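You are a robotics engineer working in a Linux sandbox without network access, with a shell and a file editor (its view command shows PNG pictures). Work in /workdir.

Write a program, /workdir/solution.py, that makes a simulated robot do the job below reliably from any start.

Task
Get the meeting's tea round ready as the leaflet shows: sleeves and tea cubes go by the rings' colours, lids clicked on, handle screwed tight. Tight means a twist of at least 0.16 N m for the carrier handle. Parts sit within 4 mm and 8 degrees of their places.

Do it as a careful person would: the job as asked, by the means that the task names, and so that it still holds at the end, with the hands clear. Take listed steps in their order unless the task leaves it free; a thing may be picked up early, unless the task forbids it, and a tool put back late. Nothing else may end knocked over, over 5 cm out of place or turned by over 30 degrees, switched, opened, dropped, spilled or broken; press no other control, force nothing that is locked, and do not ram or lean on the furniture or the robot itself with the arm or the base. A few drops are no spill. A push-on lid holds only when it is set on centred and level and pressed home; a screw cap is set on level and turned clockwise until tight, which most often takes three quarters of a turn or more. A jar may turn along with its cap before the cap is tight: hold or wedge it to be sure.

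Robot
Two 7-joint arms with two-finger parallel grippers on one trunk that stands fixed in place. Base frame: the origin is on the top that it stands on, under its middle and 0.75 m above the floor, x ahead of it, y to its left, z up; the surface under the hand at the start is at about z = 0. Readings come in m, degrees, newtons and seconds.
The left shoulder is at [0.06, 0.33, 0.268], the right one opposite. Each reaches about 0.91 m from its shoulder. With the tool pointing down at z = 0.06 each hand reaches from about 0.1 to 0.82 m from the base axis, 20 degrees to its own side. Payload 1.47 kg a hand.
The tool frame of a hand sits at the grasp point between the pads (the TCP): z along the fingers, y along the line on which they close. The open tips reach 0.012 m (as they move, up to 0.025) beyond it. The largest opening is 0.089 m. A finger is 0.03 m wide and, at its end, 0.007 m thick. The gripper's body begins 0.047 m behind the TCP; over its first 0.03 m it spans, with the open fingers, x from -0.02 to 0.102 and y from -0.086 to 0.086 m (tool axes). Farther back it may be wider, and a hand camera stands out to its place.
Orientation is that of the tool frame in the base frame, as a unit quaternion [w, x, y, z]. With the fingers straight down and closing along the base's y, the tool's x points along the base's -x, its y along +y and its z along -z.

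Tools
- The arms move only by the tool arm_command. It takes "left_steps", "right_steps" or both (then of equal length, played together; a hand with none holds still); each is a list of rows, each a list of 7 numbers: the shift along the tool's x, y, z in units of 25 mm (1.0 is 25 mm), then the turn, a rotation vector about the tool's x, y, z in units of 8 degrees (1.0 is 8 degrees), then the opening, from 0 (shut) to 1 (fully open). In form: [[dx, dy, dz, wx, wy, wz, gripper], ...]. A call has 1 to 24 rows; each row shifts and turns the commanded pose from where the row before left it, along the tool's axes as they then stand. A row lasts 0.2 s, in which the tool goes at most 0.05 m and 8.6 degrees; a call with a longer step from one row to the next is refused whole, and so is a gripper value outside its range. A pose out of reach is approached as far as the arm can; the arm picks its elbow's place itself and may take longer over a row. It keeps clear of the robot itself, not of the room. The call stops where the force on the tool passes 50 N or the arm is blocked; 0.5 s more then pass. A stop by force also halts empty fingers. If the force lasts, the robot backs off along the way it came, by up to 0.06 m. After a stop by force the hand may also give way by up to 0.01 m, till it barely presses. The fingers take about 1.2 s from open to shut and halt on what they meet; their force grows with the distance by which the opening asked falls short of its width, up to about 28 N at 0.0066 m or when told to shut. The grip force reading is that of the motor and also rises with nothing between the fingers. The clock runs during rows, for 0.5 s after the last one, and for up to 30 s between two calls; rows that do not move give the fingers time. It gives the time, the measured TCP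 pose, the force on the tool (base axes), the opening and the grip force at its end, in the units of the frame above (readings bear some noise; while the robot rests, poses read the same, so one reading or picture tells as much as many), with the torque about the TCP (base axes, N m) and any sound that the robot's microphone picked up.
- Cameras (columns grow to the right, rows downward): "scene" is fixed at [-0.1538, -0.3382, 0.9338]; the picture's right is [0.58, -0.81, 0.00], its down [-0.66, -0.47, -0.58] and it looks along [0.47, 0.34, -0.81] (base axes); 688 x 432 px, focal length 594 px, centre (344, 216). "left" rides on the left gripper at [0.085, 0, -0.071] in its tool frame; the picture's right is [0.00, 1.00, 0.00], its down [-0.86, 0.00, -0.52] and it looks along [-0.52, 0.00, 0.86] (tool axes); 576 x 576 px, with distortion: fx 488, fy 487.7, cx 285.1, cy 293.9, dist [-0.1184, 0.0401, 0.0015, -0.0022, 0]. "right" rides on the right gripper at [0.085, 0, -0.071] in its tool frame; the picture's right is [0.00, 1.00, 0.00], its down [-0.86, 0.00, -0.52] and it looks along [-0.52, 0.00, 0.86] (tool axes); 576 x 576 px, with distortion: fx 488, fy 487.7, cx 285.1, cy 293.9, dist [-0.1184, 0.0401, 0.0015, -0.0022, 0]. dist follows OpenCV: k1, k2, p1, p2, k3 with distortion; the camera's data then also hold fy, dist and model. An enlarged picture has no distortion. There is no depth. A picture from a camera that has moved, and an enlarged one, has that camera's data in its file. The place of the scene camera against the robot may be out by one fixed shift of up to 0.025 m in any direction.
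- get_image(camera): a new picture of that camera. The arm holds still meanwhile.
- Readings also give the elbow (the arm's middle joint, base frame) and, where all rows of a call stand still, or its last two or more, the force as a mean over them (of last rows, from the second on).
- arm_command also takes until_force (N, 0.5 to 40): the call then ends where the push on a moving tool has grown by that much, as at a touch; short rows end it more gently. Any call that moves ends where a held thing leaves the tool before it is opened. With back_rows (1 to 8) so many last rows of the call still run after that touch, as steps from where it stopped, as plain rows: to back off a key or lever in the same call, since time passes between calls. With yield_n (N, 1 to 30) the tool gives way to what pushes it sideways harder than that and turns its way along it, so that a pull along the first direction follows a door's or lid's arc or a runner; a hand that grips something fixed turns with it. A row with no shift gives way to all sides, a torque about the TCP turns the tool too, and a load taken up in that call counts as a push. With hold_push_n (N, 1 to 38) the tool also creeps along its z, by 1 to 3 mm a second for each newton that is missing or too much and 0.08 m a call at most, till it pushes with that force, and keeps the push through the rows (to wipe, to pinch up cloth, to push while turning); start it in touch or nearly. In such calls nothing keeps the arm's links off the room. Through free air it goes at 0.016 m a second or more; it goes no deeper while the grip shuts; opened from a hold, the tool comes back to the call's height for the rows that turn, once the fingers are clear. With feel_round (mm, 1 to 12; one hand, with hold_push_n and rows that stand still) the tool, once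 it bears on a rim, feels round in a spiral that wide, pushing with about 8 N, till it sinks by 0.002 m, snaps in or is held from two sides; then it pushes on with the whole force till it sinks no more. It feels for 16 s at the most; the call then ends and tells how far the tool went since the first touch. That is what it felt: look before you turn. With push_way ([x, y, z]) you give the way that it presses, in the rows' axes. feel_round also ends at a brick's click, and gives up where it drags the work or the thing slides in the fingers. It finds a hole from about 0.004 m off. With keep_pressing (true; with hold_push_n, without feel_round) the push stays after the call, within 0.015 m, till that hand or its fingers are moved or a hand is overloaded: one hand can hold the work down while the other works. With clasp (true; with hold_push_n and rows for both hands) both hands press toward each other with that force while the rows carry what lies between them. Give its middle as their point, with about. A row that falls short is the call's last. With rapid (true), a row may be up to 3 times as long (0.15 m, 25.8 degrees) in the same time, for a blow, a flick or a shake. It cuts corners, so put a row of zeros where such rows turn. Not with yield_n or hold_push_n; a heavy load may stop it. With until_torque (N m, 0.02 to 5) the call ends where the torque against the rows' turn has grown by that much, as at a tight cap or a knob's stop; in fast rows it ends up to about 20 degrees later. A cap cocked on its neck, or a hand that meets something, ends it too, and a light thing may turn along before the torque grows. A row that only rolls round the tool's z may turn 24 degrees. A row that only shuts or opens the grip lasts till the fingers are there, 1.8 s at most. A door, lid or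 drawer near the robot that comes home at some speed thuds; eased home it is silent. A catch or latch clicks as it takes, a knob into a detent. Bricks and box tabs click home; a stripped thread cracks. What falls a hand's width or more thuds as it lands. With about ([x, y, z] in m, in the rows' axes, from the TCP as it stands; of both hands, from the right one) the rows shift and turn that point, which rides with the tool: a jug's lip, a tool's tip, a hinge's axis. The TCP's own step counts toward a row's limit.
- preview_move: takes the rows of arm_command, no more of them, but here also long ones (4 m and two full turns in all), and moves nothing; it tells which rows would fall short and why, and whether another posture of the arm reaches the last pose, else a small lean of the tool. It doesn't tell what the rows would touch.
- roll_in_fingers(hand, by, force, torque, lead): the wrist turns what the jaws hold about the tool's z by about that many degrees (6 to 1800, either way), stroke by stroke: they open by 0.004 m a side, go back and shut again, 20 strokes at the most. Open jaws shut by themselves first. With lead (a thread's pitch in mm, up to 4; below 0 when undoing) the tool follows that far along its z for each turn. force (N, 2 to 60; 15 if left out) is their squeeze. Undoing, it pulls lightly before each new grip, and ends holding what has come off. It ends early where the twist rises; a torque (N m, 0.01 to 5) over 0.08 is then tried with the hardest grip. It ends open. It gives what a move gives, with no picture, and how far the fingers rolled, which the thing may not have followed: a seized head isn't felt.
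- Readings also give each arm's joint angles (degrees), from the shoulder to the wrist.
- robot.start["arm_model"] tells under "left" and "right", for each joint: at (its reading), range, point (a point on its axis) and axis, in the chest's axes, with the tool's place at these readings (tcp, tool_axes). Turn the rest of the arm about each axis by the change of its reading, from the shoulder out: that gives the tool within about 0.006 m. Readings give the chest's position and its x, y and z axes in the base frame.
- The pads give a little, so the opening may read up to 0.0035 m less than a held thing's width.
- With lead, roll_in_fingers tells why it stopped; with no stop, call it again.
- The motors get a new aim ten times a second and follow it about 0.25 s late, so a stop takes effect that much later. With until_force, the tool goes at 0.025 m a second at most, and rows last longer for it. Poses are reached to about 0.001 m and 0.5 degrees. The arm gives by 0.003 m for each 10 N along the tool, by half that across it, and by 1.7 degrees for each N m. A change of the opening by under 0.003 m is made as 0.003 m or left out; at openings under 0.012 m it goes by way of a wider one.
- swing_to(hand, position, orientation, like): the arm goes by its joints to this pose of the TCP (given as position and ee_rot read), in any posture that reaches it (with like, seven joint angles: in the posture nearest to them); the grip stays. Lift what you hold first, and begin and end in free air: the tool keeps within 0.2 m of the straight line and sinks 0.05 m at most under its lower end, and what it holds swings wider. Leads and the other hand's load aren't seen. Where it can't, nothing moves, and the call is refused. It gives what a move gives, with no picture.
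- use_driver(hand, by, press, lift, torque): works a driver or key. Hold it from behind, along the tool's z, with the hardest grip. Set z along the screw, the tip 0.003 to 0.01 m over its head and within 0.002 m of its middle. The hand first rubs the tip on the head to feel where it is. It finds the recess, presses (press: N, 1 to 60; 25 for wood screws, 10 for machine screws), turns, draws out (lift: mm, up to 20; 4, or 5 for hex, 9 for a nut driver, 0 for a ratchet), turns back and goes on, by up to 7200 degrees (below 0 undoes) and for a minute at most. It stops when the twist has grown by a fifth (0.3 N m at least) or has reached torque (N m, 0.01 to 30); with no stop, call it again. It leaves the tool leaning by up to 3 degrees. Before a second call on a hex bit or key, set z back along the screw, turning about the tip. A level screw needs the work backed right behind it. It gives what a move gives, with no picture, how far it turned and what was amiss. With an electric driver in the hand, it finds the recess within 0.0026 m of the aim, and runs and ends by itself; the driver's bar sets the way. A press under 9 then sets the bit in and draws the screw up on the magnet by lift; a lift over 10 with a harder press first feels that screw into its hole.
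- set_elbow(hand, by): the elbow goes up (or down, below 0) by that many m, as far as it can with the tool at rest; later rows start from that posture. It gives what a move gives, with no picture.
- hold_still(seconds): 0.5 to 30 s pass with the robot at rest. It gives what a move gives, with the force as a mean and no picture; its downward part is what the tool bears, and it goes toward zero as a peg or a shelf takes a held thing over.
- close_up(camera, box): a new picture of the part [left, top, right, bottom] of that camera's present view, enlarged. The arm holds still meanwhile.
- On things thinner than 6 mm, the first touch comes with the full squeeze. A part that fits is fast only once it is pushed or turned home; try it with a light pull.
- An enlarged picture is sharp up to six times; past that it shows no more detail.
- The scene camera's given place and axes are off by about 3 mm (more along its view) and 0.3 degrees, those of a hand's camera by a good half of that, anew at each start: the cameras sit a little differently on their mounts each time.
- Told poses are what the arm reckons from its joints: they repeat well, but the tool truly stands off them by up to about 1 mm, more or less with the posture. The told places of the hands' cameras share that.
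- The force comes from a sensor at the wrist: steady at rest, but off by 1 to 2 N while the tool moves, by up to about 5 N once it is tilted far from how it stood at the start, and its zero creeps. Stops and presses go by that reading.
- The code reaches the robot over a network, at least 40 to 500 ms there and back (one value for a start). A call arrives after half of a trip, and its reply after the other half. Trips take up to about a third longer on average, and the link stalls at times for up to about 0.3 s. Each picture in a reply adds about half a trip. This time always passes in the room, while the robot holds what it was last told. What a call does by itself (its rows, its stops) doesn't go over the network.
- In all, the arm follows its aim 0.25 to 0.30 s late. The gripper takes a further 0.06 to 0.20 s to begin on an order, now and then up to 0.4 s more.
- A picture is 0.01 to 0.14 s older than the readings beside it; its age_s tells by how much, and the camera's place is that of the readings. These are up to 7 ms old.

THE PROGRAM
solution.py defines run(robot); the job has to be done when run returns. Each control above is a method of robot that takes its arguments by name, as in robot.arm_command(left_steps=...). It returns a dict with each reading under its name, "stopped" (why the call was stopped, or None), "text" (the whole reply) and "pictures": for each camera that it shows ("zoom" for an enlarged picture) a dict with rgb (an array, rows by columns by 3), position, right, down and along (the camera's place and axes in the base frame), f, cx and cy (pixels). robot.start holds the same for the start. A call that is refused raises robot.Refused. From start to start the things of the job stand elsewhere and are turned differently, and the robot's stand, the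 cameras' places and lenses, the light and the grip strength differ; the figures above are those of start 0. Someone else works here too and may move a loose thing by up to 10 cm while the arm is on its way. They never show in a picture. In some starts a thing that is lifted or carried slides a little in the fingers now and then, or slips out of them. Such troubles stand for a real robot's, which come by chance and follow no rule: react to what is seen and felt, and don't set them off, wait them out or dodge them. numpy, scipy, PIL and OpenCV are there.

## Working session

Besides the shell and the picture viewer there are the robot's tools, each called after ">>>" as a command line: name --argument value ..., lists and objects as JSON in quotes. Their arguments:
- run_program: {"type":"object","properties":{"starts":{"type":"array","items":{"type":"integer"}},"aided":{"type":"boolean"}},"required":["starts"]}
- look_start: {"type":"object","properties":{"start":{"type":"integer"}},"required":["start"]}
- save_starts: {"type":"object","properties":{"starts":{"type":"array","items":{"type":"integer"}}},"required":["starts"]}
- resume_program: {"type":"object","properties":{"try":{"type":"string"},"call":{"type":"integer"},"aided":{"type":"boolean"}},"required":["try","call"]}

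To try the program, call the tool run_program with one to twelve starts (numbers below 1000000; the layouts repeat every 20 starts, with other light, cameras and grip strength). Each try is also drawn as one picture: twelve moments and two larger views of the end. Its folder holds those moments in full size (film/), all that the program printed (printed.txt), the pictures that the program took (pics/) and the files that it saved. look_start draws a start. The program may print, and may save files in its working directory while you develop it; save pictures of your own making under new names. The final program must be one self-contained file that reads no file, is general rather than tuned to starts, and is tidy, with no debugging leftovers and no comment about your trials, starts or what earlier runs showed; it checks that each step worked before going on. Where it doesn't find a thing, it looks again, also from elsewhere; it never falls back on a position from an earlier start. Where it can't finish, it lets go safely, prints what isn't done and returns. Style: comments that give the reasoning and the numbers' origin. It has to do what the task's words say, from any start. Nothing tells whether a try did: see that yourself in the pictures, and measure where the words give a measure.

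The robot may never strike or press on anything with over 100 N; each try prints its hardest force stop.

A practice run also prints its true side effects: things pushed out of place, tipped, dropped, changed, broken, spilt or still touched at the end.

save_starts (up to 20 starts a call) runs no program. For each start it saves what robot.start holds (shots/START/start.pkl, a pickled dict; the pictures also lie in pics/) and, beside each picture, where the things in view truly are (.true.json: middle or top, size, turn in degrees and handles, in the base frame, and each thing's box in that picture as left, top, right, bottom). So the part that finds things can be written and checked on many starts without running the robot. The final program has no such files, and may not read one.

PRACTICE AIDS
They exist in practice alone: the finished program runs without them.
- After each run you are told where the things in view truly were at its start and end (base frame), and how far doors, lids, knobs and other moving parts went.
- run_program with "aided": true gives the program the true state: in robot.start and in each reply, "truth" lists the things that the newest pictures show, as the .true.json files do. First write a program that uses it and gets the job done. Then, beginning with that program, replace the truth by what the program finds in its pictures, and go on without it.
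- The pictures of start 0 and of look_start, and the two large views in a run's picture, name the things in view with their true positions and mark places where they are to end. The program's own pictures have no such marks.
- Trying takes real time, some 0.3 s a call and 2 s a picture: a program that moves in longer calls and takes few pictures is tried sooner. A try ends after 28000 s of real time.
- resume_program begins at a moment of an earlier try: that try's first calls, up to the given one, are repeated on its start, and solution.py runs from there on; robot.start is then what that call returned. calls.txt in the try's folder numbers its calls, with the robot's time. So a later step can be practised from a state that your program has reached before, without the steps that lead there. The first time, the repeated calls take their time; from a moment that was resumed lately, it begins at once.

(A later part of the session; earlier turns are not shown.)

```bash
cd /workdir; awk 'length>120 {print FILENAME":"FNR": "$0}' src/*.py; cat dev/build.sh; wc -l src/*.py; df -h /workdir | tail -1; ls runs
```

```text
src/d_find.py:237:         spots = [line[agreed.argmax()]] if agreed.max() > 0.06 else [view.at_height([column, row], h)[0] for h in HEIGHTS]
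src/e_hand.py:121:         return "every row is in reach" in self.robot.preview_move(**{f"{self.side}_steps": self.rows(poses[:24])})["text"]
src/f_bench.py:104:         points = np.vstack([Block(low / MM, high / MM).skin for low, high in gripper_boxes(opening)[[0, 1, 4, 5, 10, 12]]]
src/g_plan.py:145:         return hand.can_follow([grasp @ pose(-HOVER * Z), grasp, shifted(grasp, 0.08 * Z), shifted(release, 0.05 * Z), release])
src/h_job.py:182:             if length((hand.T - grasp)[:3, 3]) > 4 * MM or not self.bench.inspect(hand.look(), thing, [thing.T], 3 * MM):
#!/bin/bash
# dev/build.sh [extra files...]  -> solution.py
cd /workdir; cat src/[a-z]_*.py "$@" > solution.py; python3 -c "import ast;ast.parse(open('/workdir/solution.py').read())"; wc -l solution.py
   97 src/a_geometry.py
  206 src/b_shapes.py
  222 src/c_view.py
  400 src/d_find.py
  193 src/e_hand.py
  266 src/f_bench.py
  166 src/g_plan.py
  435 src/h_job.py
 1985 total
/dev/vda        252G  4.4G   77G   6% /
002_start1
003_start9
004_start9
005_start9
006_start9
007_start7
008_start10
008_start11
008_start14
008_start15
008_start16
008_start17
008_start19
008_start2
008_start3
008_start4
008_start5
008_start9
009_start7
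010_start0
012_start0
012_start100
012_start20
012_start40
012_start6
012_start80
013_start0
013_start16
013_start6
013_start7
014_start240
014_start260
014_start280
014_start300
014_start320
014_start340
015_start0
015_start1
015_start4
015_start7
016_start0
017_start0
018_start0
019_start0
020_start22
020_start23
020_start26
020_start29
020_start30
020_start35
020_start36
020_start39
021_start36
022_start45
022_start48
022_start51
022_start52
022_start53
022_start54
022_start57
022_start58
023_start61
023_start64
023_start67
023_start70
023_start71
023_start74
024_start62
024_start65
024_start68
024_start72
024_start73
024_start76
025_start68
026_start68
```

```bash
cd /workdir; cat src/a_geometry.py src/b_shapes.py
```

```text
"""Get the tea round ready as the leaflet shows.

The leaflet's steps: the sleeves go into the wells of their colour, a cup into each sleeve, a tea
cube of the ring's colour into each cup, a lid onto each cup, the room card into the slot, and the
handle onto the stud.

Everything is found with the hand cameras, by fitting the known outline of a part to the edges in
a picture. Lengths are in metres and angles in degrees; a pose is a 4 x 4 matrix in the base frame.
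The sizes of the parts and of the gripper were measured in enlarged pictures.
"""
import contextlib
import copy
import itertools

import cv2
import numpy as np
from scipy.optimize import least_squares
from scipy.spatial.transform import Rotation

MM = 0.001
X, Y, Z = np.eye(3)


# ------------------------------------------------------------------------------------ geometry

def unit(v):
    v = np.asarray(v, float)
    return v / np.maximum(np.linalg.norm(v, axis=-1, keepdims=True), 1e-12)


def length(v):
    return float(np.linalg.norm(v))


def wrap(angle, period=360.0):
    return (angle + period / 2) % period - period / 2


def heading(v):
    return float(np.degrees(np.arctan2(v[1], v[0])))


def angle_between(a, b):
    return float(np.degrees(np.arccos(np.clip(unit(a) @ unit(b), -1, 1))))


def from_rotvec(radians):
    return cv2.Rodrigues(np.asarray(radians, float))[0]


def rotvec(R):
    return Rotation.from_matrix(R).as_rotvec()


def turn(axis, degrees):
    return from_rotvec(unit(axis) * np.radians(degrees))


def turn_onto(a, b):
    """The shortest turn that takes direction a to direction b."""
    axis = np.cross(a, b)
    if length(axis) < 1e-9:
        axis = np.cross(a, X if abs(a[0]) < 0.9 else Y)
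    return turn(axis, angle_between(a, b))


def pose(p=(0, 0, 0), R=np.eye(3)):
    T = np.eye(4)
    T[:3, :3], T[:3, 3] = R, p
    return T


def inverse(T):
    return pose(-T[:3, :3].T @ T[:3, 3], T[:3, :3].T)


def apply(T, points):
    return np.asarray(points, float) @ T[:3, :3].T + T[:3, 3]


def shifted(T, by):
    return pose(T[:3, 3] + by, T[:3, :3])


def turned(T, R, about):
    """The pose T after the turn R (base axes) about the point `about`."""
    return pose(about + R @ (T[:3, 3] - about), R @ T[:3, :3])


def tilt(T):
    return angle_between(T[:3, 2], Z)


def levelled(T, about):
    return turned(T, turn_onto(T[:3, 2], Z), about)


# -------------------------------------------------------------------------------------- shapes
# A shape tells, in its own frame, which edges an eye sees on it (points with their tangents) and
# which points it hides from that eye. `skin` is a cloud of points on it, for clearance checks.

def circle(radius, height, count):
    a = (np.arange(count) + 0.5) * 2 * np.pi / count
    out = np.stack([np.cos(a), np.sin(a), 0 * a], 1)
    return radius * out + height * Z, np.cross(Z, out)


class Round:
    """A turned shape about z. The outline is a list of (radius, height) in mm.

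    creases: the corners of the outline that show as edges. walls: the pieces of the outline whose
    flanks show as edges. bead: (radius, height, thickness / 2) of a rolled rim.
    """

    def __init__(self, outline, creases, walls, bead=None):
        self.outline = np.array(outline, float) * MM
        self.creases, self.walls = creases, walls
        self.bead = None if bead is None else np.array(bead) * MM
        self.radius, self.height = self.outline.max(0)
        self.middle, self.size = Z * self.height / 2, np.hypot(2 * self.radius, self.height)
        rings = [a + (b - a) * s for a, b in zip(self.outline, self.outline[1:])
                 for s in np.arange(0, 1, 1 / np.ceil(length(b - a) / (8 * MM)))]
        self.skin = np.vstack([circle(r, h, 1 + int(r / (1.2 * MM)))[0] for r, h in rings])

    def edges(self, eye):
        parts = [circle(*self.outline[i], 64) for i in self.creases]
        for i in self.walls:
            (r0, h0), (r1, h1) = self.outline[i:i + 2]
            # A cone's flank lies where its surface normal is square to the line of sight.
            cosine = (r0 + (r1 - r0) / (h1 - h0) * (eye[2] - h0)) / max(length(eye[:2]), 1e-9)
            if abs(cosine) < 1:
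                for side in (-1, 1):
                    out = turn(Z, heading(eye) + side * np.degrees(np.arccos(cosine))) @ X
                    a, b = r0 * out + h0 * Z, r1 * out + h1 * Z
                    s = np.linspace(0.1, 0.9, 3 + int(abs(h1 - h0) / (2.5 * MM)))[:, None]
                    parts.append((a + s * (b - a), np.tile(unit(b - a), (len(s), 1))))
        points, tangents = (np.vstack(p) for p in zip(*parts))
        seen = ~self.hides(points, eye)
        parts = [(points[seen], tangents[seen])]
        if self.bead is not None:
            core, along = circle(*self.bead[:2], 64)
            across = unit(np.cross(along, eye - core)) * self.bead[2]
            seen = ~self.hides(core + 4 * MM * unit(eye - core), eye)
            parts += [((core + side * across)[seen], along[seen]) for side in (-1, 1)]
        return tuple(np.vstack(p) for p in zip(*parts))

    def hides(self, points, eye):
        way = unit(eye - points)
        start = points + 1.5 * MM * way
        hidden = np.zeros(len(points), bool)
        with np.errstate(all="ignore"):
            for (r0, h0), (r1, h1) in zip(self.outline, self.outline[1:]):
                if h0 == h1:
                    t = (h0 - start[:, 2]) / way[:, 2]
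                    r = np.hypot(*(start[:, :2] + t[:, None] * way[:, :2]).T)
                    hidden |= (t > 0) & (r > min(r0, r1)) & (r < max(r0, r1))
                    continue
                slope = (r1 - r0) / (h1 - h0)
                r = r0 + slope * (start[:, 2] - h0)
                a = (way[:, :2] ** 2).sum(1) - (slope * way[:, 2]) ** 2
                b = (start[:, :2] * way[:, :2]).sum(1) - r * slope * way[:, 2]
                root = np.sqrt(b * b - a * ((start[:, :2] ** 2).sum(1) - r * r))
                for t in ((-b - root) / a, (-b + root) / a):
                    h = start[:, 2] + t * way[:, 2]
                    hidden |= (t > 0) & (h > min(h0, h1)) & (h < max(h0, h1))
        return hidden


def stroke(middle, along, half, out, eye):
    """Points on a straight edge, running so that the eye sees the side `out` on the same hand of all."""
    along = along * np.sign(np.cross(along, middle - eye) @ out)
    s = np.linspace(-0.8, 0.8, 12 if half > 5 * MM else 4)[:, None]
    return middle + s * half * along, np.tile(along, (len(s), 1))


class Block:
    """A box between the corners low and high, its edges rounded by `bevel` (mm). What shows of it
    is its outline, as far as that lies over the height `hidden` (mm)."""

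    def __init__(self, low, high, bevel=0.0, hidden=-np.inf):
        self.low, self.high, self.bevel, self.hidden = np.array(low) * MM, np.array(high) * MM, bevel * MM, hidden * MM
        self.middle, self.size = (self.low + self.high) / 2, length(self.high - self.low)
        steps = [np.linspace(a, b, 2 + int((b - a) / (8 * MM))) for a, b in zip(self.low, self.high)]
        grid = np.array(list(itertools.product(*steps)))
        self.skin = grid[(np.isclose(grid, self.low) | np.isclose(grid, self.high)).any(1)]

    def edges(self, eye):
        half, axes, parts = (self.high - self.low) / 2, np.eye(3), []
        for k, si, sj in itertools.product(range(3), (-1, 1), (-1, 1)):
            i, j = (k + 1) % 3, (k + 2) % 3
            if (si * (eye - self.middle)[i] > half[i]) != (sj * (eye - self.middle)[j] > half[j]):
                core = si * (half[i] - self.bevel) * axes[i] + sj * (half[j] - self.bevel) * axes[j]
                out = unit(np.cross(axes[k], eye - self.middle - core))
                out *= np.sign(out @ core)
                parts.append(stroke(self.middle + core + self.bevel * out, axes[k], half[k], out, eye))
        points, tangents = (np.vstack(p) for p in zip(*parts))
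        return points[points[:, 2] > self.hidden], tangents[points[:, 2] > self.hidden]

    def hides(self, points, eye):
        return crosses(np.array([[self.low, self.high]]), points, eye)


class Labelled:
    """A tea cube with the white label of each face that shows, as (normal, lengthwise, crosswise)."""

    HALF = 10.6 * MM, 4 * MM

    def __init__(self, labels):
        self.labels = labels

    def edges(self, eye):
        parts = [CUBE.edges(eye)]
        for (normal, *axes), k, side in itertools.product(self.labels, (0, 1), (-1, 1)):
            middle = normal * CUBE.high + side * self.HALF[k] * axes[k]
            parts.append(stroke(middle, axes[1 - k], self.HALF[1 - k], -side * axes[k], eye))
        return tuple(np.vstack(p) for p in zip(*parts))


class Carrier:
    """The carrier. Its origin is the foot of the stud, and the card's slot lies toward -x."""

    WELLS = [np.array([x, y, 0]) * 48 * MM for x in (-1, 1) for y in (-1, 1)]
    RING = 30.2 * MM, 36.55 * MM
    BODY = Block((-108, -96, -28), (96, 96, 0))
    SOCKET = Block((-106, -32, 0), (-94, 32, 12))
    SLOT = np.array([-100, 0, 12]) * MM
    STUD = Block((-4, -4, 0), (4, 4, 16.5))
    middle, size = np.zeros(3), BODY.size
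    skin = np.vstack([BODY.skin[BODY.skin[:, 2] > -20 * MM], SOCKET.skin, STUD.skin])

    def edges(self, eye):
        rings = [circle(r, 0, 48) for r in self.RING]
        points = np.vstack([well + p for well in self.WELLS for p, _ in rings])
        tangents = np.vstack([t for _ in self.WELLS for _, t in rings])
        seen = ~self.SOCKET.hides(points, eye) & ~self.STUD.hides(points, eye)
        return points[seen], tangents[seen]

    def hides(self, points, eye):
        return self.BODY.hides(points + 1.5 * MM * unit(eye - points), eye)

    def buries(self, points):
        """Whether any of the points lies well inside it."""
        inside = points[((points > self.BODY.low + 4 * MM) & (points < self.BODY.high - 4 * MM)).all(1)]
        return bool((np.linalg.norm((inside[:, None] - self.WELLS)[..., :2], axis=2).min(1) > self.RING[0]).any())


SLEEVE = Round([(26.6, 0), (30, 28), (27.9, 28), (24.5, 0), (26.6, 0)], creases=[0, 1, 2, 3], walls=[0])
CUP = Round([(0, 0), (22.1, 0), (29.1, 57), (31, 58.5), (29.9, 60), (28.5, 58), (21.5, 3), (0, 3)],
            creases=[1], walls=[1], bead=(29.9, 58.85, 1.1))
LID = Round([(0, 13), (23, 13), (25.4, 5), (31, 5), (31, 0), (32.5, 0), (32.5, 5.6), (31.2, 7), (26.9, 7), (24.5, 17),
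             (21.9, 17), (21.2, 14.3), (0, 14.3)], creases=[2, 5, 6, 9, 10, 11], walls=[8])
HANDLE = Round([(0, 0), (14, 0), (14, 16), (9, 16), (9, 92), (16, 100), (16, 122), (12, 127), (0, 127)],
               creases=[1, 2, 4, 7], walls=[1, 3, 4, 5, 6])
CUBE = Block((-12, -12, -12), (12, 12, 12), bevel=1)
CARD = Block((-2, -28, 0), (2, 28, 46))
STANDING_CARD = Block((-2, -28, 0), (2, 28, 46), hidden=13)     # its foot is in the holder or the slot
HOLDER = Block((-6.5, -32, 0), (6.5, 32, 10))
CARRIER = Carrier()

MAT_TOP, CARRIER_TOP = 8 * MM, 36 * MM


def tip_reach(opening):
    """How far the finger tips stand beyond the TCP: they swing on links 55 mm long, from 25 mm
    when nearly shut to 12 mm when open."""
    return float(np.sqrt(0.055 ** 2 - (opening / 2 - 0.009) ** 2) - 0.030)


def gripper_boxes(opening):
    """The gripper as boxes in the tool frame: an array of their low and high corners.

    The first ten are the fingers: pad, backing strip, knuckle and the two links that flare out,
    for either side. Then come the body, the wrist and the camera.
    """
    w, tip = opening / 2 / MM, tip_reach(opening) / MM
    finger = [(15.5, w, w + 7, tip - 38, tip), (8, w + 7, w + 13, tip - 39, tip - 7),
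              (14, w + 2, w + 19, tip - 52, tip - 38), (8, w + 15, w + 30, tip - 66, tip - 46),
              (8, w + 25, min(w + 50, 86), -85, tip - 56)]
    boxes = [[(-x, min(s * y0, s * y1), z0), (x, max(s * y0, s * y1), z1)]
             for x, y0, y1, z0, z1 in finger for s in (-1, 1)]
    boxes += [[(-33, -51, -68), (33, 51, -47)], [(-52, -55, -260), (52, 55, -68)], [(25, -20, -120), (106, 20, -52)]]
    return np.array(boxes) * MM


def corners(boxes):
    return np.array([corner for low, high in boxes for corner in itertools.product(*zip(low, high))])


def gap(boxes, points):
    """The least distance from the boxes to the points, up to 30 mm; below zero if one is inside."""
    points = points[((points > boxes.min((0, 1)) - 30 * MM) & (points < boxes.max((0, 1)) + 30 * MM)).all(1)]
    over = np.maximum(boxes[:, :1] - points, points - boxes[:, 1:])
    return (np.linalg.norm(np.maximum(over, 0), axis=2) + np.minimum(over.max(2), 0)).min(initial=30 * MM)


def crosses(boxes, points, eye):
    """Which lines of sight from the eye to the points pass through one of the boxes."""
    with np.errstate(all="ignore"):
        t = (boxes[:, :, None] - points) / (eye - points)
    enter, leave = t.min(1).max(2), t.max(1).min(2)
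    return ((enter < leave) & (leave > 0) & (enter < 1)).any(0)
```

```bash
cd /workdir; cat src/c_view.py
```

```text
# ------------------------------------------------------------------------- pictures and fitting

def camera_pose(picture):
    axes = np.array([picture["right"], picture["down"], picture["along"]], float).T
    return pose(picture["position"], Rotation.from_matrix(axes).as_matrix())


class View:
    """One picture of a hand camera, with where it was taken from."""

    def __init__(self, picture, tool, opening, mount=np.eye(4), gains=np.ones(3)):
        self.told, self.tool = camera_pose(picture), tool
        self.focal = np.array([picture["f"], picture.get("fy", picture["f"])], float)
        # The told centre counts from the picture's corner, array indices from a pixel's middle.
        self.centre = np.array([picture["cx"], picture["cy"]]) - 0.5
        self.lens = np.array(picture.get("dist", np.zeros(5)), float)
        self.raw = np.asarray(picture["rgb"], np.uint8)
        self.fingers = gripper_boxes(opening)[:10] + np.array([[-1.0], [1.0]]) * MM
        self.counted = np.ones(self.raw.shape[:2], np.uint8)        # the pixels whose edges count
        self.adjust(mount, gains)

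    def adjust(self, mount, gains):
        """Apply the camera's calibration: how it sits on its mount, and its colour cast."""
        self.T = self.told @ mount
        self.eye = self.T[:3, 3]
        self.rgb = cv2.GaussianBlur(self.raw * np.float32(gains), (0, 0), 0.8)
        # The square root evens out the contrast of edges in bright and in dark places.
        self.tone = np.sqrt(self.rgb / max(float(np.median(self.rgb)), 20.0))
        self.layers = {}

    def project(self, points):
        local = apply(inverse(self.T), points)
        x, y = np.clip(local[..., :2] / np.maximum(local[..., 2:], 1e-3), -1.5, 1.5).T
        k1, k2, p1, p2, k3 = self.lens
        r2 = x * x + y * y
        bend = 1 + r2 * (k1 + r2 * (k2 + r2 * k3))
        return np.stack([x * bend + 2 * p1 * x * y + p2 * (r2 + 2 * x * x),
                         y * bend + p1 * (r2 + 2 * y * y) + 2 * p2 * x * y], -1) * self.focal + self.centre

    def rays(self, pixels):
        flat = ((np.reshape(pixels, (-1, 1, 2)) - self.centre) / self.focal).astype(float)
        flat = cv2.undistortPoints(flat, np.eye(3), self.lens)[:, 0]
        return unit(np.c_[flat, np.ones(len(flat))]) @ self.T[:3, :3].T

    def at_height(self, pixels, height):
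        rays = self.rays(pixels)
        return self.eye + rays * ((height - self.eye[2]) / np.minimum(rays[:, 2], -1e-3))[:, None]

    def pixel_size(self, point):
        return length(point - self.eye) / self.focal[0]

    def sees(self, points, others=()):
        """Which points lie in the picture, with no finger and none of the others in front."""
        pixels = self.project(points)
        seen = ((pixels > 3) & (pixels < np.array(self.rgb.shape[1::-1]) - 4)).all(1)
        back = inverse(self.tool)
        seen &= ~crosses(self.fingers, apply(back, points), apply(back, self.eye))
        ways = unit(points - self.eye)
        for shape, T in others:
            toward = apply(T, shape.middle) - self.eye
            near = seen & (toward @ toward - (ways @ toward) ** 2 < (0.55 * shape.size) ** 2)
            if near.any():
                back = inverse(T)
                seen[near] = ~shape.hides(apply(back, points[near]), apply(back, self.eye))
        return seen

    def sample(self, image, pixels):
        pixels = np.asarray(pixels, np.float32)
        grid = pixels.reshape(len(pixels), -1, 2)
        values = cv2.remap(image, grid, None, cv2.INTER_LINEAR, borderMode=cv2.BORDER_REPLICATE)
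        return values.reshape(*pixels.shape[:-1], -1)


# What to weigh red, green and blue with, to tell how strongly a pixel leans toward each colour.
TINTS = {"red": (1, -1, 0), "green": (-1, 1, 0), "blue": (-1, 0, 1), "yellow": (0, 1, -1), "orange": (1, 0, -1)}

# A step of this much a pixel in View.tone counts as a clear edge; the grain stays under half of it.
CLEAR_EDGE = 0.012


def with_labels(view, T, others, colour):
    """The cube at T with its labels, each running the way along which its face is paler."""
    eye, labels = apply(inverse(T), view.eye), []
    ends = np.array(list(itertools.product((-8.5, -6.5, 6.5, 8.5), (-2, 0, 2)))) * MM
    for k in range(3):
        normal, *axes = np.roll(np.eye(3), -k, 0) * np.sign(eye[k])
        if unit(eye - normal * CUBE.high) @ normal > 0.25:
            ways = np.array([axes, axes[::-1]])
            points = apply(T, normal * CUBE.high + ends @ ways).reshape(-1, 3)
            seen = view.sees(points, others).reshape(2, -1)
            if seen.sum(1).min() > 2:
                rgb = view.sample(view.rgb, view.project(points))
                tints = (rgb @ TINTS[colour] / (rgb.sum(1) + 12)).reshape(2, -1)
                labels.append((normal, *ways[np.argmin((tints * seen).sum(1) / seen.sum(1))]))
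    return Labelled(labels)


def match_edges(view, shape, T, reach, others=(), colour=None):
    """Pair the shape's edges with those in the picture, up to `reach` pixels to either side.

    Gives the points (shape's frame), their edges' normals in the picture, the pixels where the
    edges were found, and how clear each is (0 to 1). With a colour, only a step from that colour
    to less of it counts, in the edge's own direction, which keeps print from being taken for edges.
    """
    if shape is CUBE:
        shape = with_labels(view, T, others, colour)
    local, tangents = shape.edges(apply(inverse(T), view.eye))
    points = apply(T, local)
    seen = view.sees(points, others) & (view.sample(view.counted, view.project(points))[:, 0] > 0)
    local, points, tangents = local[seen], points[seen], tangents[seen] @ T[:3, :3].T
    if len(local) == 0:
        return local, np.zeros((0, 2)), np.zeros((0, 2)), np.zeros(0)
    pixels = view.project(points)
    along = unit(view.project(points + 0.1 * MM * tangents) - pixels)
    normals = np.stack([along[:, 1], -along[:, 0]], 1)
    steps = np.arange(-np.ceil(reach) - 2, np.ceil(reach) + 2.01, 0.5)
    line = pixels[:, None] + steps[:, None] * normals[:, None]
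    image = view.tone if colour is None else view.rgb
    profile = sum(view.sample(image, line + k * along[:, None]) for k in (-2, -1, 0, 1, 2)) / 5
    slope = profile[:, 2:] - profile[:, :-2]
    if colour is None:
        slope = np.sqrt((slope ** 2).mean(2))
    else:
        slope = np.maximum(-slope @ TINTS[colour], 0) / (profile.sum(2).mean(1, keepdims=True) + 12)
    before, here, after, steps = slope[:, :-2], slope[:, 1:-1], slope[:, 2:], steps[2:-2]
    peaks = (here >= before) & (here > after)
    merit = peaks * np.sqrt(np.minimum(here, 4 * CLEAR_EDGE)) * np.exp(-(steps / reach) ** 2)
    pick = np.arange(len(local)), merit.argmax(1)
    bend = np.minimum(before[pick] - 2 * here[pick] + after[pick], -1e-9)
    offset = steps[pick[1]] + np.clip(0.25 * (before[pick] - after[pick]) / bend, -0.5, 0.5)
    clear = peaks[pick] * np.clip(2 * here[pick] / CLEAR_EDGE - 0.6, 0, 1)
    return local, normals, pixels + offset[:, None] * normals, clear


def misses(view, T, match):
    local, normals, found, _ = match
    return ((view.project(apply(T, local)) - found) * normals).sum(1)


def support(views, shape, T, others=(), colour=None):
    """The share of the shape's visible edges that the pictures bear out, and how many there are."""
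    borne = count = 0
    for view in views:
        slack = max(1.2, 0.5 * MM / view.pixel_size(T[:3, 3]))
        match = match_edges(view, shape, T, 2 * slack, others, colour)
        if len(match[0]):
            borne += (match[3] * (np.abs(misses(view, T, match)) < slack)).sum()
            count += len(match[0])
    return borne / max(count, 1), count


def fit(views, shape, T, give, reach=4 * MM, others=(), colour=None, axes=np.eye(3)):
    """Move the shape from the pose T until its edges lie on those in the pictures.

    `give` tells how far it is expected to shift along (mm) and turn about the axes, which settles
    what the pictures leave open.
    """
    both = np.kron(np.eye(2), axes)
    stiffness = both @ np.diag(np.r_[np.array(give[:3]) * MM, np.radians(give[3:])] ** -2) @ both.T
    moved = np.zeros(6)
    for share in (1, 1, 0.7, 0.5, 0.35, 0.25, 0, 0):
        rows, errors, weights, scales = [], [], [], []
        middle = apply(T, shape.middle)
        for view in views:
            pixels = max(share * reach / view.pixel_size(middle), 2.0)
            match = match_edges(view, shape, T, pixels, others, colour)
            if len(match[0]) == 0:
                continue
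            points = apply(T, match[0])
            here = view.project(points)
            pull = np.stack([((view.project(points + 0.01 * MM * axis) - here) * match[1]).sum(1)
                             for axis in (X, Y, Z)], 1) / (0.01 * MM)
            rows.append(np.c_[pull, np.cross(points - middle, pull)])
            errors.append(((here - match[2]) * match[1]).sum(1))
            weights.append(match[3])
            scales.append(np.full(len(points), 0.35 * pixels))
        if not rows:
            break
        J, e, w, scale = np.vstack(rows), np.hstack(errors), np.hstack(weights), np.hstack(scales)
        step = np.zeros(6)
        for _ in range(4):
            # Neighbouring points err alike, so each counts as if it were off by two pixels.
            robust = w / (1 + ((e + J @ step) / scale) ** 2) / 4
            step = -np.linalg.solve(J.T @ (robust[:, None] * J) + stiffness, J.T @ (robust * e) + stiffness @ moved)
        moved += step
        T = shifted(turned(T, from_rotvec(step[3:]), middle), step[:3])
    return T


def fit_carrier(view, T, give, others=()):
    """The carrier's score and pose near T. A ring's two edges lie 6 mm apart and may be taken for
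    each other, so a poor fit is begun again from a little aside."""
    fits = []
    for aside in itertools.product((0, -5 * MM, 5 * MM), (0, -5 * MM, 5 * MM), (0,)):
        fitted = fit([view], CARRIER, shifted(T, aside), give, 3 * MM, others)
        fits.append((support([view], CARRIER, fitted, others)[0], fitted))
        if fits[-1][0] > 0.75:
            break
    return max(fits, key=lambda f: f[0])


def calibrate(views, carrier):
    """From pictures of the carrier taken all round: how the camera sits on its mount, and where
    the carrier stands as this arm reckons. Both are solved together, as the rings stay put."""
    matches = [match_edges(view, CARRIER, fit_carrier(view, carrier, (20, 20, 20, 5, 5, 5))[1], 2.0) for view in views]

    def solution(x):
        return (pose(x[:3] * MM, from_rotvec(np.radians(x[3:6]))),
                pose(carrier[:3, 3] + x[6:9] * MM, from_rotvec(np.radians(x[9:])) @ carrier[:3, :3]))

    def residuals(x):
        mount, T = solution(x)
        for view in views:
            view.T = view.told @ mount
        # What each may be off by (mm and degrees): the mount as the robot's data tell, the carrier
        # freely on the mat but hardly in height or tilt.
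        leeway = np.array([2, 2, 2, 0.3, 0.3, 0.3, 20, 20, 0.3, 0.2, 0.2, 10])
        return np.hstack([m[3] * misses(view, T, m) / 2 for view, m in zip(views, matches)] + [x / leeway])

    return solution(least_squares(residuals, np.zeros(12), loss="soft_l1", f_scale=1.0).x)
```

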